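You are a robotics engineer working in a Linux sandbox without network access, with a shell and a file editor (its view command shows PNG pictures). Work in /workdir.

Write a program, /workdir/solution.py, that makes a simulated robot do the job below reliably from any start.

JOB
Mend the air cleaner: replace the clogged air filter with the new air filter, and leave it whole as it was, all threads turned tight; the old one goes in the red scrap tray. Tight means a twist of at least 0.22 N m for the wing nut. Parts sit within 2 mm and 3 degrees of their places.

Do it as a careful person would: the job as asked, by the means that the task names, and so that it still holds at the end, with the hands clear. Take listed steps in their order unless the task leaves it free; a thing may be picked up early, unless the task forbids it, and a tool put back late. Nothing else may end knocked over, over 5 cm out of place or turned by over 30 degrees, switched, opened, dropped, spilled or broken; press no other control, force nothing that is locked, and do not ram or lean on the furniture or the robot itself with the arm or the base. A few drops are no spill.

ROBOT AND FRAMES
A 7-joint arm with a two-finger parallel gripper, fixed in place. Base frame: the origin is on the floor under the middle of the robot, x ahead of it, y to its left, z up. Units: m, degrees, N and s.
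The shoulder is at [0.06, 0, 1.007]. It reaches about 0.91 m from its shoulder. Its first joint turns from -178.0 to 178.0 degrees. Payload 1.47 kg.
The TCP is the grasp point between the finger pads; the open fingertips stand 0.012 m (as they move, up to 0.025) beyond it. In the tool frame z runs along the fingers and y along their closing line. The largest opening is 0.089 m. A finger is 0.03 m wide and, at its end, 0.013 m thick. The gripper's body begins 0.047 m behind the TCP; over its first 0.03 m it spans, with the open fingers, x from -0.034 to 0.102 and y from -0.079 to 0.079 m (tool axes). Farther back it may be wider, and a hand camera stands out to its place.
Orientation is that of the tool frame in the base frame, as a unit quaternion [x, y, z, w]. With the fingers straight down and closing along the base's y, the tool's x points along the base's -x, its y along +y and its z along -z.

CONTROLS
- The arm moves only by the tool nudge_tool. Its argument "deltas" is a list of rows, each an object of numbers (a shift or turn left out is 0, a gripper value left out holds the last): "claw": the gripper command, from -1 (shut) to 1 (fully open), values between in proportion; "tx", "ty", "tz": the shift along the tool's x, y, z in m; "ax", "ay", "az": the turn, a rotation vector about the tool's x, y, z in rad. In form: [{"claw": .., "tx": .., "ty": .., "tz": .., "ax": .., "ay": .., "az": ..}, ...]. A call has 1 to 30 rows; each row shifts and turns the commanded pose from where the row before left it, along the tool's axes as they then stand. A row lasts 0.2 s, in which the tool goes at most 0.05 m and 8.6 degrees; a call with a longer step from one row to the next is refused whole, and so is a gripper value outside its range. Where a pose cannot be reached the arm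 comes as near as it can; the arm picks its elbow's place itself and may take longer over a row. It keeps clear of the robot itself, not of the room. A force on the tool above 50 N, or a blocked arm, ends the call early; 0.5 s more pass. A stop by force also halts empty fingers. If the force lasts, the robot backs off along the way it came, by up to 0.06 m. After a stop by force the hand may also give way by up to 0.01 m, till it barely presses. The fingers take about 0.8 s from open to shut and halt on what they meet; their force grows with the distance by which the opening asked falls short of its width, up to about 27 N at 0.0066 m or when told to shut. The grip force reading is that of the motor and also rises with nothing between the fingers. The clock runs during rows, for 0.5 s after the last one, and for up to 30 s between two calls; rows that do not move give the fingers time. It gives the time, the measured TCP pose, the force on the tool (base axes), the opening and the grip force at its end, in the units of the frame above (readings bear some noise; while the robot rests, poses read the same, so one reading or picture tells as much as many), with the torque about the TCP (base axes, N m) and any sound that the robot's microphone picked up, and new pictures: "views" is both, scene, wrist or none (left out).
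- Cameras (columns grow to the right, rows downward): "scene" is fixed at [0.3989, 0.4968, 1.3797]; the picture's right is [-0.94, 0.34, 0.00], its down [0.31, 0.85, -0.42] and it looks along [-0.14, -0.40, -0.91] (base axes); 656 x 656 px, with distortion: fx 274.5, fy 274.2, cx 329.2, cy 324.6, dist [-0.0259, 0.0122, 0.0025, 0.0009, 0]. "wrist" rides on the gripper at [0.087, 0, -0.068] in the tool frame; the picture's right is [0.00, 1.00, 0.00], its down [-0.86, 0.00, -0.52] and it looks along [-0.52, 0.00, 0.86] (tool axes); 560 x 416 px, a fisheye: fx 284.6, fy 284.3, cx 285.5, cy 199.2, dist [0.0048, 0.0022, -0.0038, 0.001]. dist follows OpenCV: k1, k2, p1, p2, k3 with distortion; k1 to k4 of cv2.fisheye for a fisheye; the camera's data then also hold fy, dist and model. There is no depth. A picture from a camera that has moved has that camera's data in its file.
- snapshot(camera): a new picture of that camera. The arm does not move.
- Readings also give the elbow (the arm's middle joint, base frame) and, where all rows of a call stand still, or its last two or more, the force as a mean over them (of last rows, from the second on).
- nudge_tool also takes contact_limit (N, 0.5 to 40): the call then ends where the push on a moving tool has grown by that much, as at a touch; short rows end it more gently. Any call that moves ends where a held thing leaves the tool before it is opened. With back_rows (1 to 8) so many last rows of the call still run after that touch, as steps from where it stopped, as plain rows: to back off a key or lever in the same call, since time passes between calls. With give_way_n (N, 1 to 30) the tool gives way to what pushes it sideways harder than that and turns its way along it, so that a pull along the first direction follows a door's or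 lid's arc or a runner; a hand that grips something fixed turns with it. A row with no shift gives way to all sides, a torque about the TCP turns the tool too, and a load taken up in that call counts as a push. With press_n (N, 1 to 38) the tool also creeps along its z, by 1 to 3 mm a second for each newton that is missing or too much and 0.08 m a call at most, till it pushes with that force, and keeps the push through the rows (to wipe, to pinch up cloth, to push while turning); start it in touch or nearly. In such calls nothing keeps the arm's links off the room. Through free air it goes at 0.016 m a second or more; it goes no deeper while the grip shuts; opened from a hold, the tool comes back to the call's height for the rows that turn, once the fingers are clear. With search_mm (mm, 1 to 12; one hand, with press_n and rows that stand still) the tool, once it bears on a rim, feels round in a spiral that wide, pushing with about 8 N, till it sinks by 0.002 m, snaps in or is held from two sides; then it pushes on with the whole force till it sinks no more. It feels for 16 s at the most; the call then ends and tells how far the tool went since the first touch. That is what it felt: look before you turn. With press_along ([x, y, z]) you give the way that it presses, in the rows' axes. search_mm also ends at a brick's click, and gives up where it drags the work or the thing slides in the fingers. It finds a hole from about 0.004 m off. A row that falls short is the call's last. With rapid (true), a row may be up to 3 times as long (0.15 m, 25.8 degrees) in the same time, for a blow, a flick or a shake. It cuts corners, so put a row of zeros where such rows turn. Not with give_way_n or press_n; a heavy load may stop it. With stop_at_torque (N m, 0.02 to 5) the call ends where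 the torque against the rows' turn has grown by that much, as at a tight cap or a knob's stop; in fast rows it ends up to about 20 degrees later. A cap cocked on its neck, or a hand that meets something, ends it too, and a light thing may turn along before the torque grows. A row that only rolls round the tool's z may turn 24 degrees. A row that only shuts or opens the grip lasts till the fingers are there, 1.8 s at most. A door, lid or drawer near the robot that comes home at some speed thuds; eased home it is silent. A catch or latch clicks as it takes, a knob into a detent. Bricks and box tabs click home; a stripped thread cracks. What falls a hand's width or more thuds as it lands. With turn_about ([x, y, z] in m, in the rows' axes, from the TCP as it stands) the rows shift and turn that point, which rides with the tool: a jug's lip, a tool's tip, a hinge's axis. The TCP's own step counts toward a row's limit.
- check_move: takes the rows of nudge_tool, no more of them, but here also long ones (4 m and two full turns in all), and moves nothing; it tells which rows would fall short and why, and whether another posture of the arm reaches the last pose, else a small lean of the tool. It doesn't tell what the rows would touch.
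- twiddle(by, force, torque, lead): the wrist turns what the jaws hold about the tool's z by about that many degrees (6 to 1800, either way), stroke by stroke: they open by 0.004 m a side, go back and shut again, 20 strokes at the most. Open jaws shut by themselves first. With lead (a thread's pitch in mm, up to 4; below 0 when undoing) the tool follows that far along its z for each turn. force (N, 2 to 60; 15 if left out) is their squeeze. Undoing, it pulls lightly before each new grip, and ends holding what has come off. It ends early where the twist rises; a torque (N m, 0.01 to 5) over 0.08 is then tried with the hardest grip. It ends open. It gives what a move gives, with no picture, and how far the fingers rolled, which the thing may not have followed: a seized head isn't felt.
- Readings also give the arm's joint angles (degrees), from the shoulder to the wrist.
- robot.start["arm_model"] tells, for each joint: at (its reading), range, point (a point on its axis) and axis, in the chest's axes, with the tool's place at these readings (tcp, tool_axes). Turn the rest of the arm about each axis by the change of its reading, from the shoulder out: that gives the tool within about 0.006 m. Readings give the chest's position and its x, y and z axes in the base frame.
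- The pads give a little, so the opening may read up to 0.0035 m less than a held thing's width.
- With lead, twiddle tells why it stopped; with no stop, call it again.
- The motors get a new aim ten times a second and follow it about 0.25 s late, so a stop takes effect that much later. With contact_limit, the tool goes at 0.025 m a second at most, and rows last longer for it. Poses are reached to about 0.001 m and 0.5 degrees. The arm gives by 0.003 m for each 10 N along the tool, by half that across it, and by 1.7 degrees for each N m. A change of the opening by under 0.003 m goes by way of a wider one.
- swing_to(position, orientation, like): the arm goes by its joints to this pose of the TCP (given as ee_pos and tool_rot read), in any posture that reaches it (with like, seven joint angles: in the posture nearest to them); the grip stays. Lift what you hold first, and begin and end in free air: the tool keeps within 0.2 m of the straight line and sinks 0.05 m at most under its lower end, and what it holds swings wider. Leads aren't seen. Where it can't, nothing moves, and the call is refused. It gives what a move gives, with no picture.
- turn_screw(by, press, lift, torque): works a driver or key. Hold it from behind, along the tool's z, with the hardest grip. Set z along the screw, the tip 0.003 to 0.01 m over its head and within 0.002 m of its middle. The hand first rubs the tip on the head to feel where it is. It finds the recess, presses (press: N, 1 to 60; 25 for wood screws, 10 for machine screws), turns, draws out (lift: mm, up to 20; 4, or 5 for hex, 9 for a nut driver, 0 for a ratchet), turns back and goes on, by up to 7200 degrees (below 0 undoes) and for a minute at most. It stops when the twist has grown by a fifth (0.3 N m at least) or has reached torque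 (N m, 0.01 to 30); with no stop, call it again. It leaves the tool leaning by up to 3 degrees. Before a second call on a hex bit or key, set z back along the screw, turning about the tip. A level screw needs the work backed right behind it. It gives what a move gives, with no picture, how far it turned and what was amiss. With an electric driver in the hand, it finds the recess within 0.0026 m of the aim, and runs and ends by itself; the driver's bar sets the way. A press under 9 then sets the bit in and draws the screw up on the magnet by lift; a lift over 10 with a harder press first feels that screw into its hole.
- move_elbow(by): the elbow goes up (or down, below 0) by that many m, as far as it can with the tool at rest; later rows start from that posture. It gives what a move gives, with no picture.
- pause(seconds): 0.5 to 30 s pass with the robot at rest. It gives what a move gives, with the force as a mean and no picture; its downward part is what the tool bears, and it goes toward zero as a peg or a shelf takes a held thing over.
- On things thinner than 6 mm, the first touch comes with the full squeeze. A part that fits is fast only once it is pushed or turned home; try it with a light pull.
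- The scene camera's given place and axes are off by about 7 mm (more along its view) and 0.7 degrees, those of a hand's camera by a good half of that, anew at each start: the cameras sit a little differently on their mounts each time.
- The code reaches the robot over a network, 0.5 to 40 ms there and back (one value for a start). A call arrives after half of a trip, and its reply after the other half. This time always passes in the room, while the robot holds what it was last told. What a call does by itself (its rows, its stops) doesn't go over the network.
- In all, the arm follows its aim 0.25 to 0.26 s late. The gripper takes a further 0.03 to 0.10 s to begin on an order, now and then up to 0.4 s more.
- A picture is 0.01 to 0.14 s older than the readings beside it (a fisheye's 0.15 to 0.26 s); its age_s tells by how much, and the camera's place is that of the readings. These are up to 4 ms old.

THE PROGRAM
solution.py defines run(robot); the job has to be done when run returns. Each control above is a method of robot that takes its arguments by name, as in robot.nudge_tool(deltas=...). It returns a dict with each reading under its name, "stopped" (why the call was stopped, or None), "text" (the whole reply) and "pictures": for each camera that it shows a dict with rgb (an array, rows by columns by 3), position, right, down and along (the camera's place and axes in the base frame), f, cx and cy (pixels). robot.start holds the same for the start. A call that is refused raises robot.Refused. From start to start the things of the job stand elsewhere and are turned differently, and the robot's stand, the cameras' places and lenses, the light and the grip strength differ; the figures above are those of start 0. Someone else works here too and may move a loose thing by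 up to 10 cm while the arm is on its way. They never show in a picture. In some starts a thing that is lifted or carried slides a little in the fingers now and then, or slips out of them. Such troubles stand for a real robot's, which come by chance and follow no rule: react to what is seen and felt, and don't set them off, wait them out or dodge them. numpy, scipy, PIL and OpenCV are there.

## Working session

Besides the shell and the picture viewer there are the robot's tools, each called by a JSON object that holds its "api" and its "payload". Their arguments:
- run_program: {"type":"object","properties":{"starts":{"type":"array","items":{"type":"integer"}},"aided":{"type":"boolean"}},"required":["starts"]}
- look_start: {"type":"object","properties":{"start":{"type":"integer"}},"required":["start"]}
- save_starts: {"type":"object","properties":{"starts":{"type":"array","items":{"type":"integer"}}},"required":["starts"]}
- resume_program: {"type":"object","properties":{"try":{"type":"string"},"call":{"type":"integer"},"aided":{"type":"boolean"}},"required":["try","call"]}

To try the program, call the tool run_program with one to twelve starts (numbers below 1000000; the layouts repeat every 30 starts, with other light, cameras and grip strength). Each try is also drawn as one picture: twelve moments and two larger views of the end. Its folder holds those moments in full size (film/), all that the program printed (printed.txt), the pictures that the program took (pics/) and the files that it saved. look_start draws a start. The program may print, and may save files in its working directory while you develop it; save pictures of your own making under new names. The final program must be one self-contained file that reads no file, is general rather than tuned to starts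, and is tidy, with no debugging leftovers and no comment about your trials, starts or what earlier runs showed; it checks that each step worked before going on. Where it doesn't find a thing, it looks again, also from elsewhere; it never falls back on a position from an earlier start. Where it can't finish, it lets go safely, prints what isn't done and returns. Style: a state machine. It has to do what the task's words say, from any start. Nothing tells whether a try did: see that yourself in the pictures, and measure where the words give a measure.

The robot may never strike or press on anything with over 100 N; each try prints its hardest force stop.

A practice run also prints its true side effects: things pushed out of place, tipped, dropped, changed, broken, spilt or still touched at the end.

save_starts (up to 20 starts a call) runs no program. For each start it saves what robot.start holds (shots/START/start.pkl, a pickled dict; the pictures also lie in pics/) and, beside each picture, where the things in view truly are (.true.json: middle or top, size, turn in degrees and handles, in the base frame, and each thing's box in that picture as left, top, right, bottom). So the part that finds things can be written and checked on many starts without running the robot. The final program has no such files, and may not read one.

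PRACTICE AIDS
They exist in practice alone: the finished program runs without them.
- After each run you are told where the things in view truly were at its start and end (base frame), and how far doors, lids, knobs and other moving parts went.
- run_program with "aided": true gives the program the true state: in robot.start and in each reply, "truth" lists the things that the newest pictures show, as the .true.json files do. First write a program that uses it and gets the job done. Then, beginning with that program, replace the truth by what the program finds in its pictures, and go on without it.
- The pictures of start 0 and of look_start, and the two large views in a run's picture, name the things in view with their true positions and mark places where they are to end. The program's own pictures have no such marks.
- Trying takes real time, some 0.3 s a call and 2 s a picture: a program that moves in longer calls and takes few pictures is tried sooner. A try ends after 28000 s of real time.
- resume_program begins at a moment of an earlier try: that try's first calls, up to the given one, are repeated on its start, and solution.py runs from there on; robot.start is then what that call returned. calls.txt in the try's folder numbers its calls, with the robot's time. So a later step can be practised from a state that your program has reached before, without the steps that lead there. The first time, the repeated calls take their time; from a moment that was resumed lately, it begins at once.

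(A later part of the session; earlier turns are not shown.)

{"api": "run_program", "payload": {"starts": [31,32,33,36,37,42,43,47,49,52,55,58], "aided": true}}

```text
start 31: the program ran to its end; ended at 30 s after 20 calls; force stops 0; side effects: none; picture: runs/010_start31/film.png
truly, at the start (base frame, m): new air filter middle [0.625, 0.278, 0.775], turned 180.0 degrees; air cleaner cover middle [0.527, 0.414, 0.814], turned 135.0 degrees; wing nut middle [0.527, 0.414, 0.851], turned 135.0 degrees; scrap top [0.399, 0.542, 0.744], turned 122.0 degrees; red scrap tray middle [0.399, 0.542, 0.756], turned 122.0 degrees
truly, at the end (base frame, m): new air filter middle [0.625, 0.278, 0.775], turned 180.0 degrees; air cleaner cover middle [0.527, 0.414, 0.814], turned 135.0 degrees; wing nut middle [0.527, 0.414, 0.851], turned 135.0 degrees; scrap top [0.399, 0.542, 0.744], turned 122.0 degrees; air cleaner leaflet middle [0.404, 0.22, 0.873], turned 139.0 degrees; short socket wrench middle [0.757, 0.092, 0.807], turned -135.0 degrees; oil plunger middle [0.83, 0.202, 0.756], turned 135.0 degrees; rotor screw middle [0.857, 0.176, 0.755], turned 135.0 degrees; rotor screw middle [0.882, 0.15, 0.755], turned 135.0 degrees; rotor screw middle [0.908, 0.125, 0.755], turned 135.0 degrees; red scrap tray middle [0.399, 0.542, 0.756], turned 122.0 degrees
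up 0.9 [0.1736 0.4941 1.1201] az 180.0 lean 0.0 [76.1, 7.0, 1.0, 83.3, -0.1, 89.7, -102.9] None
swing 3.6 [0.3604 0.4893 1.101 ] az 58.3 lean 22.3 [66.0, 1.4, -7.6, 101.1, 0.3, 55.4, -0.1] None
over 6.2 [0.5254 0.4156 1.0304] az 41.7 lean -0.3 [49.9, 33.1, -13.3, 61.6, 6.9, 86.3, -3.4] None
cal 9.9 [0.528  0.4144 0.9486] az -68.5 lean -0.3 [62.6, 35.1, -30.7, 75.9, 18.0, 73.6, 100.0] None
cal 14.3 [0.5278 0.4116 0.9496] az 41.7 lean 0.0 [50.2, 32.0, -12.3, 76.6, 6.5, 72.1, -4.0] None
cal 17.9 [0.5266 0.4148 0.9494] az 151.6 lean 0.2 [37.5, 32.0, 5.7, 76.0, -3.0, 72.3, -108.5] None
cal 19.1 [0.5272 0.4147 0.9015] az 131.5 lean -0.0 [39.7, 33.4, 2.6, 81.7, -1.6, 64.8, -89.0] None
cal 24.4 [0.5267 0.4148 0.8978] az -48.5 lean 0.0 [62.4, 36.9, -28.7, 81.3, 18.2, 66.6, 79.8] None
side 27.6 [0.6687 0.272  0.9809] az 45.2 lean 1.9 [31.6, 42.2, -14.5, 55.6, 10.6, 81.5, -25.7] None
filt 29.5 [0.6227 0.2804 0.862 ] az 44.8 lean -0.1 [38.1, 37.8, -15.8, 82.7, 11.0, 61.2, -24.7] None

start 32: the program ran to its end; ended at 33 s after 21 calls; force stops 0; side effects: none; picture: runs/010_start32/film.png
truly, at the start (base frame, m): new air filter middle [0.069, 0.569, 0.775], turned -143.0 degrees; air cleaner cover middle [0.251, 0.506, 0.814], turned -45.0 degrees; wing nut middle [0.251, 0.506, 0.851], turned -45.0 degrees; scrap top [0.391, 0.327, 0.744], turned -46.0 degrees
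truly, at the end (base frame, m): new air filter middle [0.069, 0.569, 0.775], turned -143.0 degrees; air cleaner cover middle [0.251, 0.506, 0.814], turned -45.0 degrees; wing nut middle [0.251, 0.506, 0.851], turned -45.0 degrees; scrap top [0.391, 0.327, 0.744], turned -46.0 degrees; oil plunger middle [-0.052, 0.717, 0.756], turned -45.0 degrees; rotor screw middle [-0.079, 0.744, 0.755], turned -45.0 degrees; short socket wrench middle [0.021, 0.827, 0.807], turned 45.0 degrees; rotor screw middle [-0.104, 0.769, 0.755], turned -45.0 degrees; rotor screw middle [-0.13, 0.795, 0.755], turned -45.0 degrees; air cleaner leaflet middle [0.406, 0.64, 0.873], turned -43.0 degrees; red scrap tray middle [0.391, 0.327, 0.756], turned -46.0 degrees
up 0.9 [0.0673 0.3782 1.1202] az 180.0 lean 0.0 [87.2, -18.5, 1.4, 110.5, 0.4, 88.0, -91.5] None
swing 3.2 [0.3539 0.2853 1.1002] az 44.3 lean 21.8 [10.2, -34.6, 25.6, 130.1, 20.6, 61.1, -16.6] None
over 5.5 [0.2505 0.5064 1.0294] az 69.2 lean 0.0 [24.4, 18.9, 53.9, 91.0, -15.7, 78.0, 10.9] None
cal 9.1 [0.2507 0.5063 0.9486] az -40.6 lean 0.1 [38.1, 17.3, 35.4, 101.7, -11.0, 64.6, 117.6] None
cal 12.7 [0.2507 0.5065 0.9513] az 69.3 lean 0.1 [22.5, 22.4, 54.4, 101.1, -19.6, 66.6, 13.5] None
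cal 16.2 [0.2496 0.5066 0.9502] az 179.5 lean -0.1 [10.4, 35.5, 74.4, 99.9, -36.0, 73.0, -85.9] None
cal 17.4 [0.251  0.5057 0.9005] az 158.9 lean -0.0 [13.7, 35.2, 67.1, 104.4, -35.8, 65.2, -65.7] None
cal 22.8 [0.2514 0.5058 0.8994] az -20.8 lean -0.2 [36.7, 20.6, 36.4, 106.5, -14.1, 57.2, 99.7] None
side 30.8 [0.1083 0.646  0.9779] az 225.4 lean 0.1 [54.2, 54.1, 66.7, 58.7, -48.0, 92.0, -119.5] None
filt 33.1 [0.0694 0.5706 0.8583] az 225.0 lean -0.0 [35.9, 51.8, 71.1, 97.7, -52.1, 70.4, -104.7] None

start 33: the program ran to its end; ended at 29 s after 20 calls; force stops 0; side effects: none; picture: runs/010_start33/film.png
truly, at the start (base frame, m): new air filter middle [0.373, 0.597, 0.775], turned 151.0 degrees; air cleaner cover middle [0.23, 0.615, 0.814], turned 180.0 degrees; wing nut middle [0.23, 0.615, 0.851], turned 180.0 degrees; scrap top [0.03, 0.621, 0.744], turned 168.0 degrees; air cleaner leaflet middle [0.23, 0.374, 0.873], turned 180.0 degrees; red scrap tray middle [0.03, 0.621, 0.756], turned 168.0 degrees
truly, at the end (base frame, m): new air filter middle [0.373, 0.597, 0.775], turned 151.0 degrees; air cleaner cover middle [0.23, 0.615, 0.814], turned 180.0 degrees; wing nut middle [0.23, 0.615, 0.851], turned 180.0 degrees; scrap top [0.03, 0.621, 0.744], turned 168.0 degrees; short socket wrench middle [0.62, 0.55, 0.807], turned -90.0 degrees; oil plunger middle [0.594, 0.68, 0.756], turned 180.0 degrees; air cleaner leaflet middle [0.23, 0.374, 0.873], turned 180.0 degrees; rotor screw middle [0.632, 0.68, 0.755], turned 180.0 degrees; rotor screw middle [0.668, 0.68, 0.755], turned 180.0 degrees; red scrap tray middle [0.03, 0.621, 0.756], turned 168.0 degrees
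up 1.2 [0.1038 0.3813 1.1212] az 180.0 lean 0.0 [82.7, -17.4, 0.6, 109.3, 0.2, 88.0, -96.7] None
swing 3.8 [0.0283 0.5733 1.1008] az 93.0 lean 21.9 [83.1, 1.5, 10.2, 100.9, -0.4, 55.6, 0.4] None
over 5.9 [0.2306 0.617  1.028 ] az 74.6 lean 1.1 [72.6, 35.5, 3.4, 57.8, -2.0, 85.6, 0.9] None
cal 9.5 [0.2298 0.614  0.9511] az -35.5 lean 0.0 [84.5, 35.6, -15.1, 71.0, 9.1, 74.5, 105.2] None
cal 13.1 [0.23   0.6148 0.9496] az 74.8 lean 0.0 [72.3, 35.1, 3.3, 71.0, -2.0, 73.9, 0.8] None
cal 16.7 [0.2295 0.6151 0.9499] az 184.8 lean -0.1 [60.7, 36.5, 21.1, 71.0, -12.9, 74.6, -103.4] None
cal 17.9 [0.2318 0.6146 0.901 ] az 164.0 lean 0.2 [62.3, 38.1, 17.5, 75.7, -11.2, 68.3, -83.6] None
cal 23.3 [0.2281 0.6155 0.9003] az -15.2 lean -0.1 [84.0, 37.1, -13.2, 76.8, 8.7, 67.0, 85.1] None
side 26.9 [0.4289 0.6148 0.9798] az 90.0 lean 14.8 [53.8, 43.2, 5.3, 56.9, 4.5, 67.6, -34.0] None
filt 29.3 [0.3726 0.5958 0.8599] az 90.0 lean 0.0 [60.5, 47.4, 3.0, 65.2, -2.3, 67.5, -26.5] None

start 36: the program ran to its end; ended at 32 s after 20 calls; force stops 0; side effects: none; picture: runs/010_start36/film.png
truly, at the start (base frame, m): new air filter middle [0.769, 0.02, 0.775], turned 178.0 degrees; air cleaner cover middle [0.704, 0.166, 0.814], turned 135.0 degrees; wing nut middle [0.704, 0.166, 0.851], turned 135.0 degrees; scrap top [0.583, 0.284, 0.744], turned 122.0 degrees; air cleaner leaflet middle [0.562, -0.017, 0.873], turned 135.0 degrees
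truly, at the end (base frame, m): new air filter middle [0.769, 0.02, 0.775], turned 178.0 degrees; air cleaner cover middle [0.704, 0.166, 0.814], turned 135.0 degrees; wing nut middle [0.704, 0.166, 0.851], turned 135.0 degrees; scrap top [0.583, 0.284, 0.744], turned 122.0 degrees; air cleaner leaflet middle [0.562, -0.017, 0.873], turned 135.0 degrees; short socket wrench middle [0.933, -0.155, 0.807], turned -135.0 degrees; oil plunger middle [1.007, -0.045, 0.756], turned 135.0 degrees; rotor screw middle [1.034, -0.072, 0.755], turned 135.0 degrees; rotor screw middle [1.059, -0.097, 0.755], turned 135.0 degrees; red scrap tray middle [0.583, 0.284, 0.756], turned 122.0 degrees
up 1.0 [0.3653 0.03   1.1194] az 180.1 lean -0.1 [77.8, -51.7, -39.5, 118.5, -30.9, 103.7, -137.3] None
swing 4.4 [0.5349 0.2675 1.1001] az 29.3 lean 21.8 [33.3, -4.1, -3.8, 107.1, -0.4, 55.2, 0.3] None
over 7.0 [0.7036 0.1652 1.0321] az 14.7 lean 6.3 [17.5, 36.2, -5.5, 57.3, 3.6, 80.3, -1.9] None
cal 10.6 [0.7037 0.1676 0.9487] az 264.3 lean 0.2 [26.1, 45.0, -21.5, 57.1, 15.1, 80.6, 103.6] None
cal 14.2 [0.7037 0.166  0.9505] az 14.7 lean 0.2 [15.9, 42.6, -2.6, 58.6, 1.8, 78.6, -1.1] None
cal 18.5 [0.7038 0.1658 0.9494] az 124.2 lean 0.1 [5.7, 43.7, 15.9, 58.1, -11.1, 79.5, -104.9] None
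cal 19.7 [0.7037 0.165  0.8999] az 104.6 lean 0.0 [8.4, 43.9, 9.9, 65.1, -7.2, 71.7, -86.7] None
cal 25.4 [0.7043 0.1659 0.8995] az -75.9 lean 0.0 [26.4, 44.9, -19.9, 65.3, 14.7, 72.0, 83.3] None
side 29.4 [0.846  0.025  0.9795] az 45.2 lean 35.9 [-12.1, 54.6, 17.0, 46.1, 15.6, 57.4, -55.9] None
filt 32.2 [0.768  0.0203 0.8594] az 44.9 lean 5.9 [-2.3, 52.9, 5.2, 57.0, -0.1, 65.8, -44.0] None

start 37: the program ran to its end; ended at 33 s after 20 calls; force stops 0; side effects: none; picture: runs/010_start37/film.png
truly, at the start (base frame, m): new air filter middle [0.687, -0.44, 0.775], turned 115.0 degrees; air cleaner cover middle [0.615, -0.28, 0.814], turned 90.0 degrees; wing nut middle [0.615, -0.28, 0.851], turned 90.0 degrees; scrap top [0.607, -0.099, 0.744], turned 100.0 degrees; air cleaner leaflet middle [0.395, -0.394, 0.873], turned 88.0 degrees; red scrap tray middle [0.607, -0.099, 0.756], turned 100.0 degrees
truly, at the end (base frame, m): new air filter middle [0.687, -0.44, 0.775], turned 115.0 degrees; air cleaner cover middle [0.615, -0.28, 0.814], turned 90.0 degrees; wing nut middle [0.615, -0.28, 0.851], turned 90.0 degrees; scrap top [0.607, -0.099, 0.744], turned 100.0 degrees; oil plunger middle [0.68, -0.644, 0.756], turned 90.0 degrees; rotor screw middle [0.68, -0.682, 0.755], turned 90.0 degrees; short socket wrench middle [0.55, -0.67, 0.807], turned 180.0 degrees; air cleaner leaflet middle [0.395, -0.394, 0.873], turned 88.0 degrees; rotor screw middle [0.68, -0.718, 0.755], turned 90.0 degrees; rotor screw middle [0.68, -0.754, 0.755], turned 90.0 degrees; red scrap tray middle [0.607, -0.099, 0.756], turned 100.0 degrees
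up 0.9 [ 0.4226 -0.1398  1.1193] az 179.9 lean 0.0 [-39.3, -17.2, 14.9, 108.8, 4.4, 87.8, 154.8] None
swing 4.7 [ 0.5498 -0.0984  1.0993] az -11.1 lean 22.0 [-14.5, -13.0, 2.7, 116.4, 1.2, 54.5, -1.1] None
over 7.2 [ 0.6136 -0.2808  1.0328] az -27.1 lean 0.3 [-23.6, 30.9, -5.0, 64.1, 2.3, 84.8, -1.0] None
cal 11.6 [ 0.6164 -0.2783  0.9481] az 223.5 lean 0.1 [-9.2, 33.9, -24.8, 76.1, 14.1, 73.6, 102.1] None
cal 15.2 [ 0.6148 -0.2811  0.9499] az -26.8 lean 0.3 [-21.8, 31.0, -7.1, 77.7, 4.0, 71.2, -2.2] None
cal 18.9 [ 0.6149 -0.2782  0.949 ] az 83.4 lean -0.2 [-34.1, 31.0, 10.4, 78.0, -5.7, 71.2, -106.7] None
cal 20.1 [ 0.6145 -0.2803  0.9007] az 62.9 lean 0.1 [-31.8, 33.3, 6.7, 82.1, -3.9, 65.2, -87.5] None
cal 25.5 [ 0.615  -0.2804  0.9012] az 243.1 lean 0.1 [-8.8, 34.8, -24.4, 82.7, 14.9, 65.4, 81.5] None
side 29.3 [ 0.6159 -0.4795  0.9799] az 0.5 lean 21.7 [-46.1, 44.9, 1.8, 55.5, 15.5, 64.9, -50.3] None
filt 32.6 [ 0.687  -0.4411  0.8594] az 0.2 lean 22.8 [-39.8, 56.2, 2.5, 56.4, 15.6, 50.5, -47.1] None

start 42: the program ran to its end; ended at 27 s after 20 calls; force stops 0; side effects: none; picture: runs/010_start42/film.png
truly, at the start (base frame, m): new air filter middle [0.112, 0.572, 0.775], turned 168.0 degrees; air cleaner cover middle [0.32, 0.535, 0.814], turned 0.0 degrees; wing nut middle [0.32, 0.535, 0.851], turned 0.0 degrees; scrap top [0.504, 0.507, 0.744], turned -2.0 degrees; short socket wrench middle [-0.07, 0.6, 0.807], turned 90.0 degrees; oil plunger middle [-0.044, 0.47, 0.756], turned 0.0 degrees; rotor screw middle [-0.082, 0.47, 0.755], turned 0.0 degrees; rotor screw middle [-0.118, 0.47, 0.755], turned 0.0 degrees; rotor screw middle [-0.154, 0.47, 0.755], turned 0.0 degrees
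truly, at the end (base frame, m): new air filter middle [0.112, 0.572, 0.775], turned 168.0 degrees; air cleaner cover middle [0.32, 0.535, 0.814], turned 0.0 degrees; wing nut middle [0.32, 0.535, 0.851], turned 0.0 degrees; scrap top [0.504, 0.507, 0.744], turned -2.0 degrees; short socket wrench middle [-0.07, 0.6, 0.807], turned 90.0 degrees; oil plunger middle [-0.044, 0.47, 0.756], turned 0.0 degrees; rotor screw middle [-0.082, 0.47, 0.755], turned 0.0 degrees; rotor screw middle [-0.118, 0.47, 0.755], turned 0.0 degrees; air cleaner leaflet middle [0.326, 0.766, 0.873], turned -1.0 degrees; rotor screw middle [-0.154, 0.47, 0.755], turned 0.0 degrees; red scrap tray middle [0.504, 0.507, 0.756], turned -2.0 degrees; oil filter leaflet middle [-0.27, 0.776, 0.873], turned 0.0 degrees
up 1.4 [0.096  0.4117 1.1206] az 180.0 lean 0.0 [83.8, -11.8, 1.0, 104.2, 0.2, 87.5, -95.2] None
swing 3.9 [0.4631 0.4598 1.1002] az 48.8 lean 22.2 [50.6, 8.8, -2.1, 92.1, 0.7, 56.9, -0.4] None
over 5.7 [0.318  0.5353 1.0302] az 64.0 lean -0.1 [60.1, 24.4, 5.9, 74.5, -2.9, 81.4, 1.9] None
cal 9.3 [0.3207 0.5345 0.9506] az -45.9 lean -0.1 [70.1, 25.4, -7.9, 86.1, 3.8, 68.9, 107.6] None
cal 12.8 [0.3195 0.5359 0.9492] az 64.3 lean -0.1 [56.3, 25.6, 9.9, 86.1, -4.5, 68.7, 2.6] None
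cal 16.5 [0.3203 0.5339 0.9516] az 173.9 lean -0.1 [42.1, 27.2, 28.0, 86.5, -13.3, 69.5, -101.8] None
cal 17.7 [0.3196 0.5353 0.9005] az 154.0 lean 0.1 [46.5, 29.1, 21.9, 90.8, -11.7, 62.6, -82.6] None
cal 23.1 [0.3203 0.5345 0.8998] az -25.9 lean -0.1 [69.8, 27.3, -7.1, 91.6, 3.9, 61.1, 87.5] None
side 25.0 [0.1201 0.5337 0.9805] az -56.5 lean -0.2 [87.0, 12.1, -3.7, 99.8, 0.7, 67.7, 139.6] None
filt 27.2 [0.1113 0.5735 0.8592] az -54.9 lean -0.3 [89.0, 26.4, -4.7, 100.1, 2.5, 53.3, 138.2] None

start 43: the program ran to its end; ended at 30 s after 20 calls; force stops 0; side effects: none; picture: runs/010_start43/film.png
truly, at the start (base frame, m): new air filter middle [0.77, 0.1, 0.775], turned -166.0 degrees; air cleaner cover middle [0.633, 0.308, 0.814], turned 135.0 degrees; wing nut middle [0.633, 0.308, 0.851], turned 135.0 degrees; scrap top [0.505, 0.421, 0.744], turned 124.0 degrees; air cleaner leaflet middle [0.481, 0.146, 0.873], turned 136.0 degrees
truly, at the end (base frame, m): new air filter middle [0.77, 0.1, 0.775], turned -166.0 degrees; air cleaner cover middle [0.633, 0.308, 0.814], turned 135.0 degrees; wing nut middle [0.633, 0.308, 0.851], turned 135.0 degrees; scrap top [0.505, 0.421, 0.744], turned 124.0 degrees; short socket wrench middle [0.863, -0.014, 0.807], turned -135.0 degrees; oil plunger middle [0.936, 0.096, 0.756], turned 135.0 degrees; rotor screw middle [0.963, 0.069, 0.755], turned 135.0 degrees; rotor screw middle [0.989, 0.044, 0.755], turned 135.0 degrees; rotor screw middle [1.014, 0.019, 0.755], turned 135.0 degrees; air cleaner leaflet middle [0.481, 0.146, 0.873], turned 136.0 degrees; oil filter leaflet middle [0.88, -0.28, 0.873], turned 135.0 degrees; red scrap tray middle [0.505, 0.421, 0.756],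 turned 124.0 degrees
up 1.0 [0.3726 0.0775 1.1423] az 180.0 lean 0.0 [84.0, -45.0, -40.0, 112.3, -27.9, 103.5, -133.7] None
swing 4.3 [0.4536 0.3777 1.0997] az 43.8 lean 22.0 [49.5, -4.0, -5.5, 107.2, -0.5, 54.8, 0.4] None
over 6.2 [0.6331 0.3094 1.0296] az 28.1 lean 3.1 [34.7, 36.7, -11.2, 56.6, 6.7, 84.2, -2.8] None
cal 9.8 [0.6321 0.3079 0.9518] az -81.6 lean 0.2 [45.8, 41.2, -29.1, 65.0, 18.9, 78.1, 100.7] None
cal 13.4 [0.6347 0.3073 0.9495] az 28.1 lean -0.3 [33.4, 39.3, -8.7, 64.4, 5.9, 76.9, -2.9] None
cal 17.0 [0.6319 0.3074 0.9502] az 138.6 lean -0.3 [22.6, 37.9, 9.1, 66.9, -5.9, 75.2, -107.4] None
cal 18.2 [0.6328 0.3099 0.8999] az 117.9 lean 0.2 [24.6, 40.4, 5.7, 70.6, -3.8, 69.6, -87.6] None
cal 23.6 [0.6328 0.306  0.8991] az -61.6 lean 0.0 [46.0, 41.9, -27.3, 72.5, 19.2, 69.6, 79.7] None
side 27.3 [0.7768 0.1668 0.9809] az 45.4 lean 19.7 [11.7, 44.8, -3.5, 55.4, 15.4, 64.5, -40.6] None
filt 29.6 [0.7698 0.1017 0.8607] az 44.8 lean 7.8 [11.3, 53.9, -9.0, 55.7, 13.5, 65.3, -43.5] None

start 47: the program ran to its end; ended at 32 s after 21 calls; force stops 0; side effects: none; picture: runs/010_start47/film.png
truly, at the start (base frame, m): new air filter middle [0.385, 0.587, 0.775], turned 12.0 degrees; air cleaner cover middle [0.435, 0.38, 0.814], turned -90.0 degrees; wing nut middle [0.435, 0.38, 0.851], turned -90.0 degrees; scrap top [0.426, 0.178, 0.744], turned -96.0 degrees
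truly, at the end (base frame, m): new air filter middle [0.385, 0.587, 0.775], turned 12.0 degrees; air cleaner cover middle [0.435, 0.38, 0.814], turned -90.0 degrees; wing nut middle [0.435, 0.38, 0.851], turned -90.0 degrees; scrap top [0.426, 0.178, 0.744], turned -96.0 degrees; oil plunger middle [0.37, 0.744, 0.756], turned -90.0 degrees; short socket wrench middle [0.5, 0.77, 0.807], turned 0.0 degrees; rotor screw middle [0.37, 0.782, 0.755], turned -90.0 degrees; rotor screw middle [0.37, 0.818, 0.755], turned -90.0 degrees; rotor screw middle [0.37, 0.854, 0.755], turned -90.0 degrees; air cleaner leaflet middle [0.67, 0.381, 0.873], turned -89.0 degrees; red scrap tray middle [0.426, 0.178, 0.756], turned -96.0 degrees
up 1.0 [0.0724 0.473  1.1191] az 180.0 lean 0.0 [87.8, 0.0, 0.7, 92.0, 0.0, 88.1, -91.5] None
swing 3.6 [0.3726 0.1597 1.0997] az 27.2 lean 21.8 [36.3, -43.0, -6.3, 138.3, -6.4, 62.8, 5.5] None
over 5.5 [0.435  0.3812 1.0316] az 45.3 lean 0.0 [44.9, 11.0, 0.7, 92.8, -0.1, 76.2, 0.3] None
cal 9.1 [0.4353 0.3792 0.9504] az -64.7 lean 0.2 [51.2, 12.9, -6.5, 103.7, 1.4, 63.4, 109.1] None
cal 12.6 [0.435  0.3804 0.9502] az 45.5 lean 0.0 [44.7, 13.0, 0.7, 103.5, -0.1, 63.5, 0.0] None
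cal 16.2 [0.4354 0.3801 0.9505] az 155.3 lean 0.0 [33.9, 13.2, 12.6, 103.6, -3.2, 63.4, -107.7] None
cal 17.4 [0.435  0.3795 0.9002] az 135.5 lean 0.0 [35.7, 16.2, 10.6, 108.0, -3.5, 56.3, -87.7] None
cal 22.9 [0.4351 0.38   0.8995] az -44.9 lean -0.2 [54.9, 16.0, -10.5, 108.5, 3.8, 55.5, 87.6] None
side 30.2 [0.4332 0.58   0.9797] az 180.3 lean -13.3 [49.8, 43.7, 21.4, 56.2, -27.4, 77.7, -110.5] None
filt 32.4 [0.3861 0.5868 0.8589] az 179.9 lean 0.2 [46.1, 49.9, 25.2, 64.9, -20.2, 69.6, -109.5] None

start 49: the program ran to its end; ended at 35 s after 21 calls; force stops 0; side effects: none; picture: runs/010_start49/film.png
truly, at the start (base frame, m): new air filter middle [0.678, -0.25, 0.775], turned 22.0 degrees; air cleaner cover middle [0.506, -0.463, 0.814], turned -135.0 degrees; wing nut middle [0.506, -0.463, 0.851], turned -135.0 degrees; scrap top [0.381, -0.592, 0.744], turned -133.0 degrees; red scrap tray middle [0.381, -0.592, 0.756], turned -133.0 degrees
truly, at the end (base frame, m): new air filter middle [0.678, -0.25, 0.775], turned 22.0 degrees; air cleaner cover middle [0.506, -0.463, 0.814], turned -135.0 degrees; wing nut middle [0.506, -0.463, 0.851], turned -135.0 degrees; scrap top [0.381, -0.592, 0.744], turned -133.0 degrees; oil plunger middle [0.717, -0.16, 0.756], turned -135.0 degrees; short socket wrench middle [0.827, -0.233, 0.807], turned -45.0 degrees; rotor screw middle [0.744, -0.133, 0.755], turned -135.0 degrees; rotor screw middle [0.769, -0.107, 0.755], turned -135.0 degrees; rotor screw middle [0.795, -0.082, 0.755], turned -135.0 degrees; air cleaner leaflet middle [0.667, -0.617, 0.873], turned -137.0 degrees; oil filter leaflet middle [1.093, -0.216, 0.873], turned -135.0 degrees
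up 1.2 [ 0.299  -0.3783  1.1183] az 180.1 lean -0.0 [-57.1, -5.2, -0.6, 97.9, -0.1, 87.3, 122.3] None
swing 4.3 [ 0.3604 -0.5477  1.1001] az -61.2 lean 21.7 [-41.1, 12.9, -23.3, 87.7, 6.7, 58.8, -4.0] None
over 6.1 [ 0.5071 -0.4625  1.0308] az -46.3 lean 2.2 [-36.9, 35.9, -15.6, 57.9, 9.0, 85.0, -3.8] None
cal 9.6 [ 0.5065 -0.4634  0.9483] az 204.0 lean -0.1 [-25.9, 40.4, -32.5, 68.1, 21.1, 77.1, 99.3] None
cal 13.2 [ 0.5058 -0.4645  0.9511] az -45.9 lean 0.0 [-37.4, 37.3, -13.8, 68.2, 8.8, 75.5, -4.8] None
cal 16.7 [ 0.5065 -0.4629  0.9492] az 63.9 lean -0.1 [-48.9, 36.4, 4.4, 69.0, -2.7, 74.5, -108.5] None
cal 17.9 [ 0.5046 -0.4631  0.8985] az 43.6 lean 0.1 [-46.8, 37.8, 0.8, 74.8, -0.5, 67.6, -89.5] None
cal 23.2 [ 0.5065 -0.462   0.9012] az 224.0 lean 0.1 [-25.8, 41.3, -30.4, 74.1, 20.7, 70.0, 79.0] None
side 30.9 [ 0.6473 -0.3219  0.9798] az 111.3 lean -4.0 [-35.0, 41.2, 13.0, 57.5, -11.5, 79.2, -134.7] None
filt 34.6 [ 0.6802 -0.2495  0.8607] az 118.2 lean 0.1 [-31.2, 47.0, 15.1, 67.2, -11.8, 67.3, -134.2] None

start 52: the program ran to its end; ended at 31 s after 20 calls; force stops 0; side effects: none; picture: runs/010_start52/film.png
truly, at the start (base frame, m): new air filter middle [0.78, -0.016, 0.775], turned -50.0 degrees; air cleaner cover middle [0.704, 0.166, 0.814], turned 135.0 degrees; wing nut middle [0.704, 0.166, 0.851], turned 135.0 degrees; scrap top [0.529, 0.309, 0.744], turned 134.0 degrees; red scrap tray middle [0.529, 0.309, 0.756], turned 134.0 degrees; air cleaner leaflet middle [0.503, 0.037, 0.873], turned 133.0 degrees
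truly, at the end (base frame, m): new air filter middle [0.78, -0.016, 0.775], turned -50.0 degrees; air cleaner cover middle [0.704, 0.166, 0.814], turned 135.0 degrees; wing nut middle [0.704, 0.166, 0.851], turned 135.0 degrees; scrap top [0.529, 0.309, 0.744], turned 134.0 degrees; short socket wrench middle [0.933, -0.155, 0.807], turned -135.0 degrees; oil plunger middle [1.007, -0.045, 0.756], turned 135.0 degrees; air cleaner leaflet middle [0.503, 0.037, 0.873], turned 133.0 degrees; rotor screw middle [1.034, -0.072, 0.755], turned 135.0 degrees; rotor screw middle [1.059, -0.097, 0.755], turned 135.0 degrees; rotor screw middle [1.085, -0.123, 0.755], turned 135.0 degrees; red scrap tray middle [0.529, 0.309, 0.756], turned 134.0 degrees; oil filter leaflet middle [0.951, -0.421, 0.873], turned 135.0 degrees
up 1.4 [0.4092 0.2879 1.1189] az 180.0 lean 0.0 [39.2, -4.2, 0.3, 96.6, 0.0, 87.5, -140.5] None
swing 4.8 [0.4796 0.2683 1.0999] az 32.7 lean 22.0 [29.1, -13.2, 3.1, 116.6, 1.1, 54.7, -0.8] None
over 7.1 [0.701  0.1656 1.0293] az 14.3 lean 5.9 [19.3, 36.1, -8.2, 58.0, 4.9, 80.3, -2.0] None
cal 10.6 [0.7078 0.167  0.9518] az 264.3 lean -0.3 [26.4, 46.1, -23.4, 55.1, 17.1, 81.6, 102.8] None
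cal 14.2 [0.7034 0.1645 0.9494] az 14.9 lean -0.0 [17.0, 42.7, -4.6, 58.7, 3.1, 78.7, -2.0] None
cal 17.8 [0.7031 0.1679 0.9485] az 124.3 lean -0.1 [6.8, 43.3, 14.2, 58.7, -9.9, 78.9, -105.2] None
cal 19.0 [0.7048 0.1639 0.9005] az 104.4 lean -0.2 [9.5, 43.9, 8.0, 64.9, -6.0, 71.6, -87.2] None
cal 24.3 [0.7037 0.1673 0.9006] az -75.8 lean -0.3 [27.2, 45.0, -21.2, 65.2, 15.9, 72.2, 82.7] None
side 28.6 [0.8461 0.0246 0.9788] az 45.0 lean 35.8 [-10.7, 54.3, 13.8, 46.2, 18.5, 57.6, -56.8] None
filt 31.4 [ 0.779  -0.0176  0.8611] az 45.2 lean 11.0 [-5.9, 52.1, 4.0, 59.3, 5.5, 61.0, -51.2] None

start 55: the program ran to its end; ended at 32 s after 21 calls; force stops 0; side effects: none; picture: runs/010_start55/film.png
truly, at the start (base frame, m): new air filter middle [0.033, 0.683, 0.775], turned 162.0 degrees; air cleaner cover middle [0.18, 0.576, 0.814], turned -45.0 degrees; wing nut middle [0.18, 0.576, 0.851], turned -45.0 degrees; scrap top [0.318, 0.484, 0.744], turned -32.0 degrees; red scrap tray middle [0.318, 0.484, 0.756], turned -32.0 degrees
truly, at the end (base frame, m): new air filter middle [0.033, 0.683, 0.775], turned 162.0 degrees; air cleaner cover middle [0.18, 0.576, 0.814], turned -45.0 degrees; wing nut middle [0.18, 0.576, 0.851], turned -45.0 degrees; scrap top [0.318, 0.484, 0.744], turned -32.0 degrees; oil plunger middle [-0.123, 0.788, 0.756], turned -45.0 degrees; short socket wrench middle [-0.049, 0.898, 0.807], turned 45.0 degrees; rotor screw middle [-0.15, 0.815, 0.755], turned -45.0 degrees; rotor screw middle [-0.175, 0.84, 0.755], turned -45.0 degrees; rotor screw middle [-0.201, 0.865, 0.755], turned -45.0 degrees; air cleaner leaflet middle [0.355, 0.739, 0.873], turned -46.0 degrees; red scrap tray middle [0.318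, 0.484, 0.756], turned -32.0 degrees
up 0.9 [0.1243 0.4015 1.1195] az 180.0 lean 0.0 [80.1, -13.0, 0.6, 105.6, 0.2, 87.5, -99.3] None
swing 3.6 [0.2903 0.4449 1.1001] az 62.7 lean 22.1 [63.0, -12.8, -0.3, 116.2, 0.0, 54.4, -0.1] None
over 5.5 [0.1784 0.5752 1.0292] az 78.1 lean -0.0 [71.5, 22.7, 8.9, 77.2, -3.3, 80.3, 2.2] None
cal 9.1 [0.1812 0.5754 0.9499] az -31.8 lean 0.1 [83.8, 23.9, -7.0, 88.3, 2.9, 68.1, 108.0] None
cal 12.6 [0.1794 0.5777 0.9506] az 78.7 lean 0.1 [71.9, 24.1, 8.0, 88.0, -3.6, 68.0, 1.9] None
cal 16.2 [0.181  0.5749 0.9498] az 188.3 lean 0.3 [57.1, 25.7, 26.3, 88.4, -11.6, 68.8, -102.9] None
cal 17.4 [0.1807 0.577  0.8994] az 167.9 lean -0.3 [61.7, 27.7, 20.3, 92.7, -11.0, 61.5, -82.7] None
cal 22.8 [0.1798 0.5754 0.9005] az -11.6 lean -0.1 [84.1, 26.3, -7.2, 93.1, 3.7, 61.2, 87.5] None
side 28.2 [0.1072 0.665  0.9511] az 139.7 lean -12.4 [87.9, 57.4, 6.8, 32.3, -16.2, 97.2, -48.7] None
filt 32.5 [0.0331 0.6824 0.8587] az 224.9 lean -0.1 [80.9, 52.1, 20.8, 59.9, -17.3, 70.7, -125.1] None

start 58: the program ran to its end; ended at 31 s after 20 calls; force stops 0; side effects: none; picture: runs/010_start58/film.png
truly, at the start (base frame, m): new air filter middle [0.759, 0.224, 0.775], turned -166.0 degrees; air cleaner cover middle [0.633, 0.308, 0.814], turned 135.0 degrees; wing nut middle [0.633, 0.308, 0.851], turned 135.0 degrees; scrap top [0.484, 0.435, 0.744], turned 131.0 degrees; air cleaner leaflet middle [0.449, 0.158, 0.873], turned 136.0 degrees
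truly, at the end (base frame, m): new air filter middle [0.759, 0.224, 0.775], turned -166.0 degrees; air cleaner cover middle [0.633, 0.308, 0.814], turned 135.0 degrees; wing nut middle [0.633, 0.308, 0.851], turned 135.0 degrees; scrap top [0.484, 0.435, 0.744], turned 131.0 degrees; oil plunger middle [0.936, 0.096, 0.756], turned 135.0 degrees; short socket wrench middle [0.863, -0.014, 0.807], turned -135.0 degrees; rotor screw middle [0.963, 0.069, 0.755], turned 135.0 degrees; rotor screw middle [0.989, 0.044, 0.755], turned 135.0 degrees; air cleaner leaflet middle [0.449, 0.158, 0.873], turned 136.0 degrees; rotor screw middle [1.014, 0.019, 0.755], turned 135.0 degrees; red scrap tray middle [0.484, 0.435, 0.756], turned 131.0 degrees
up 1.1 [0.3738 0.1124 1.1197] az 180.1 lean -0.0 [70.1, -35.2, -33.8, 116.6, -18.8, 93.6, -139.9] None
swing 4.5 [0.4459 0.4073 1.0998] az 46.6 lean 21.8 [52.4, -1.0, -5.7, 103.7, -0.5, 55.4, 0.2] None
over 6.6 [0.6343 0.3072 1.029 ] az 28.3 lean 3.0 [34.9, 36.8, -12.3, 56.6, 7.8, 84.2, -3.6] None
cal 10.2 [0.632  0.3089 0.9506] az -81.7 lean 0.0 [46.5, 41.5, -30.2, 65.3, 19.9, 78.0, 100.4] None
cal 13.8 [0.6329 0.3067 0.9497] az 28.4 lean 0.1 [35.8, 38.7, -12.2, 65.9, 7.7, 76.1, -3.9] None
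cal 17.3 [0.6333 0.3089 0.95  ] az 138.3 lean 0.1 [23.3, 39.1, 8.2, 64.8, -5.2, 76.6, -107.4] None
cal 18.5 [0.633  0.3081 0.9002] az 118.0 lean 0.1 [26.8, 39.9, 2.1, 71.1, -1.2, 69.2, -89.2] None
cal 23.9 [0.6328 0.3074 0.8995] az -61.7 lean -0.1 [46.7, 42.7, -28.7, 71.6, 20.2, 70.5, 79.6] None
side 27.4 [0.7747 0.1681 0.9797] az 45.3 lean 19.2 [12.8, 44.5, -5.0, 56.0, 15.9, 64.4, -40.5] None
filt 30.6 [0.7587 0.2233 0.8609] az 45.2 lean 12.1 [20.5, 53.4, -8.0, 58.0, 14.1, 58.8, -35.2] None
```

```bash
cd /workdir && ls && ls src dev runs && cat src/*.py
```

```text
dev
lay.py
pics
runs
shots
solution.py
src
start0
dev:
cam.py
crop.py
e1.py
e2.py
e3.py
e4.py
e5.py
e6.py
e7.py
e8.py
kin.py
lib0.py
mont.py
short.sh

runs:
003_start0
004_start0
005_start0
006_start0
007_start0
008_start0
009_start0
010_start31
010_start32
010_start33
010_start36
010_start37
010_start42
010_start43
010_start47
010_start49
010_start52
010_start55
010_start58

src:
00_head.py
10_geom.py
20_find.py
50_arm.py
"""Replace the air cleaner's clogged filter with the new one and close the cleaner again."""

from functools import cached_property

import cv2
import numpy as np
from scipy import ndimage
from scipy.optimize import least_squares
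from scipy.spatial.transform import Rotation

BENCH_Z = 0.74
TRAY_SIZE = (0.125, 0.16, 0.032)


# ---------------------------------------------------------------- geometry

UP = np.array([0.0, 0.0, 1.0])


def wrap(deg, period=360.0):
    return (deg + period / 2) % period - period / 2


def heading(deg):
    return np.array([np.cos(np.radians(deg)), np.sin(np.radians(deg)), 0.0])


def azimuth(v):
    return float(np.degrees(np.arctan2(v[1], v[0])))


def turn(axis, deg):
    return Rotation.from_rotvec(np.asarray(axis, float) * np.radians(deg)).as_matrix()


def at(xy, z):
    return np.array([xy[0], xy[1], z], float)


def flat(a, b):
    return float(np.hypot(a[0] - b[0], a[1] - b[1]))


def down(az, lean=0.0):
    """Fingers down, the hand's camera toward azimuth az; lean tips the fingers toward that side."""
    x = heading(az)
    return np.column_stack([x, np.cross(-UP, x), -UP]) @ turn([0, 1, 0], lean)


def ring(radius, z, n=48):
    """Points and tangents of a circle about the z axis."""
    t = np.linspace(0, 2 * np.pi, n, endpoint=False)
    return (np.column_stack([radius * np.cos(t), radius * np.sin(t), np.full(n, z)]),
            np.column_stack([-np.sin(t), np.cos(t), np.zeros(n)]))


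class View:
    """A picture and its camera; mount is a correction (shift, rotation vector) in the camera's axes."""

    def __init__(self, picture, mount=None):
        self.picture = picture
        self.rgb = np.asarray(picture["rgb"], np.float32)
        self.focal = np.array([picture["f"], picture.get("fy", picture["f"])], float)
        self.middle = np.array([picture["cx"], picture["cy"]], float)
        self.dist = np.asarray(picture.get("dist", np.zeros(5)), float)
        self.fisheye = picture.get("model") == "fisheye"
        self.given = Rotation.from_matrix(np.column_stack([picture[k] for k in ("right", "down", "along")])).as_matrix()
        self.remount(np.zeros(6) if mount is None else mount)

    def remount(self, mount):
        self.origin = np.asarray(self.picture["position"], float) + self.given @ mount[:3]
        self.axes = self.given @ Rotation.from_rotvec(mount[3:]).as_matrix()

    def project(self, points):
        q = (np.asarray(points, float) - self.origin) @ self.axes
        k = self.dist
        if self.fisheye:
            r = np.hypot(q[..., 0], q[..., 1]) + 1e-12
            t = np.minimum(np.arctan2(r, q[..., 2]), 1.6)
            s = t * t
            xy = q[..., :2] * (t * (1 + s * (k[0] + s * (k[1] + s * (k[2] + s * k[3])))) / r)[..., None]
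        else:
            a, b = np.moveaxis(np.clip(q[..., :2] / np.maximum(q[..., 2:], 1e-6), -3, 3), -1, 0)
            s = a * a + b * b
            g = 1 + s * (k[0] + s * (k[1] + s * k[4]))
            xy = np.stack([a * g + 2 * k[2] * a * b + k[3] * (s + 2 * a * a),
                           b * g + k[2] * (s + 2 * b * b) + 2 * k[3] * a * b], -1)
        return xy * self.focal + self.middle

    def inside(self, uv, margin=2):
        h, w = self.rgb.shape[:2]
        return ((uv[..., 0] > margin) & (uv[..., 0] < w - 1 - margin)
                & (uv[..., 1] > margin) & (uv[..., 1] < h - 1 - margin))

    def sample(self, image, points):
        return pick(image, self.project(points))

    @cached_property
    def tint(self):
        """Red and blue against green, as logarithms, which shade leaves unchanged."""
        log = np.log(cv2.GaussianBlur(self.rgb, (0, 0), 0.8) + 8.0)
        return np.dstack([log[..., 0] - log[..., 1], log[..., 2] - log[..., 1]])

    @cached_property
    def light(self):
        return np.log(cv2.GaussianBlur(self.rgb.mean(2), (0, 0), 0.6) + 8.0)

    @cached_property
    def red(self):
        return ramp(self.tint[..., 0] - 0.5 * np.abs(self.tint[..., 1]), 0.3, 0.5)

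    @cached_property
    def blue(self):
        return ramp(self.tint[..., 1] - 0.5 * self.tint[..., 0], 0.2, 0.45)


def ramp(values, low, high):
    return np.clip((values - low) / (high - low), 0, 1).astype(np.float32)


def pick(image, uv):
    """Bilinear samples of an image at an array of pixel places; zero outside of it."""
    uv = np.asarray(uv, np.float32)
    count = uv.size // 2
    padded = np.zeros((-(-count // 1024) * 1024, 2), np.float32)
    padded[:count] = uv.reshape(-1, 2)
    out = cv2.remap(image, padded.reshape(-1, 1024, 2), None, cv2.INTER_LINEAR)
    return out.reshape(-1, *image.shape[2:])[:count].reshape(uv.shape[:-1] + image.shape[2:])


class Grid:
    """A level grid of cells about a middle, with its columns along azimuth yaw."""

    def __init__(self, middle, half, cell, yaw=0.0):
        self.middle, self.cell, self.rot = at(middle, 0), cell, turn(UP, yaw)
        self.half = int(round(half / cell))
        steps = np.arange(-self.half, self.half + 1) * cell
        self.x, self.y = np.meshgrid(steps, steps)

    def points(self, z):
        return np.dstack([self.x, self.y, np.full_like(self.x, z)]) @ self.rot.T + self.middle

    def place(self, column, row, z):
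        return self.rot @ [(column - self.half) * self.cell, (row - self.half) * self.cell, z] + self.middle

    def index(self, points):
        return ((np.asarray(points) - self.middle) @ self.rot)[..., :2] / self.cell + self.half


def find_trays(view, middle, half, bench_z):
    """Red patches of about the tray's size, the likeliest first: (score, place)."""
    grid = Grid(middle, half, 0.004)
    mask = (view.sample(view.red, grid.points(bench_z + 0.02)) > 0.5).astype(np.uint8)
    mask = cv2.morphologyEx(mask, cv2.MORPH_OPEN, np.ones((3, 3), np.uint8))
    found = []
    for contour in cv2.findContours(mask, cv2.RETR_EXTERNAL, cv2.CHAIN_APPROX_NONE)[0]:
        centre, sides, _ = cv2.minAreaRect(contour)
        area = cv2.contourArea(contour) * grid.cell ** 2
        if area < 0.005:
            continue
        sides = np.sort(sides) * grid.cell
        misfit = np.abs(np.log(sides / (np.array(TRAY_SIZE[:2]) + 0.01))).sum() + 1 - area / sides.prod()
        found.append((-misfit, grid.place(*centre, bench_z)))
    return sorted(found, key=lambda f: -f[0])


# ---------------------------------------------------------------- the arm

FULL_GAP = 0.089
WRIST_BACK, WRIST_SIDE = 0.247, 0.076
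EASY_SPAN, FULL_SPAN = 0.622, 0.640
MAX_ROLL = 150.0


class Trouble(Exception):
    """A step did not work as planned."""


class Arm:
    """Moves given as a point, the azimuth of the camera's side of the hand, and a lean toward that side."""

    def __init__(self, robot):
        self.robot = robot
        self.now = robot.start
        self.mount = np.zeros(6)
        self.shoulder = np.array(robot.start["chest position"]) + robot.start["arm_model"]["point"][1]

    @property
    def pos(self):
        return np.array(self.now["ee_pos"], float)

    @property
    def rot(self):
        return Rotation.from_quat(self.now["tool_rot"]).as_matrix()

    @property
    def az(self):
        return azimuth(self.rot[:, 1]) + 90.0

    @property
    def lean(self):
        return float(np.degrees(np.arcsin(self.rot[2, 0])))

    @property
    def gap(self):
        return self.now["finger_gap"]

    def bearing(self, point):
        return azimuth(np.asarray(point)[:2] - self.shoulder[:2])

    def roll_at(self, point, az):
        """About the reading of the last joint in this pose."""
        return wrap(self.bearing(point) - az)

    def span(self, point, az, lean):
        """How far the wrist is from the shoulder in this pose."""
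        axis = down(az, lean)[:, 2]
        v = self.shoulder - (point - axis * WRIST_BACK)
        return float(np.hypot(v @ axis, np.linalg.norm(v - (v @ axis) * axis) - WRIST_SIDE))

    def least_lean(self, point, az, limit=EASY_SPAN):
        leans = sorted(np.arange(-36.0, 37.0), key=abs)
        spans = [self.span(point, az, lean) for lean in leans]
        return next((lean for lean, s in zip(leans, spans) if s <= limit), leans[int(np.argmin(spans))])

    def call(self, control, **arguments):
        self.now = getattr(self.robot, control)(**arguments)
        return self.now["stopped"]

    def rows(self, rows, **options):
        for first in range(0, len(rows), 30):
            stopped = self.call("nudge_tool", deltas=rows[first:first + 30], **options)
            if stopped:
                return stopped
        return None

    def go(self, point, az=None, lean=None, step=0.035, **options):
        """Goes in a straight line, turning the way that keeps the last joint in its range."""
        point = np.asarray(point, float)
        az = self.az if az is None else az
        lean = self.lean if lean is None else lean
        start, az0, lean0 = self.pos, self.az, self.lean
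        roll0 = self.roll_at(start, az0)
        roll0 += 360 * round((self.now["joint angles"][6] - roll0) / 360)
        swing = wrap(az - az0)
        if abs(swing) > 20:
            swing = wrap(self.bearing(point) - self.bearing(start)) - (self.roll_at(point, az) - roll0)
        count = int(max(np.linalg.norm(point - start) / step, np.hypot(swing, lean - lean0) / 7.5)) + 1
        rows, here, rot = [], start, self.rot
        for part in np.arange(1, count + 1) / count:
            there, aim = start + (point - start) * part, down(az0 + swing * part, lean0 + (lean - lean0) * part)
            values = np.r_[rot.T @ (there - here), Rotation.from_matrix(rot.T @ aim).as_rotvec()]
            rows.append(dict(zip(("tx", "ty", "tz", "ax", "ay", "az"), map(float, values))))
            here, rot = there, aim
        return self.rows(rows, **options)

    def swing(self, point, az, lean):
        """Goes by the joints into a posture with the elbow up."""
        like = [self.bearing(point), 10, 0, 85, 0, 85, self.roll_at(point, az)]
        return self.call("swing_to", position=[float(v) for v in point], like=[float(v) for v in like],
                         orientation=[float(v) for v in Rotation.from_matrix(down(az, lean)).as_quat()])

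    def look(self, camera="wrist"):
        picture = self.robot.snapshot(camera=camera)["pictures"][camera]
        return View(picture, self.mount if camera == "wrist" else None)
```

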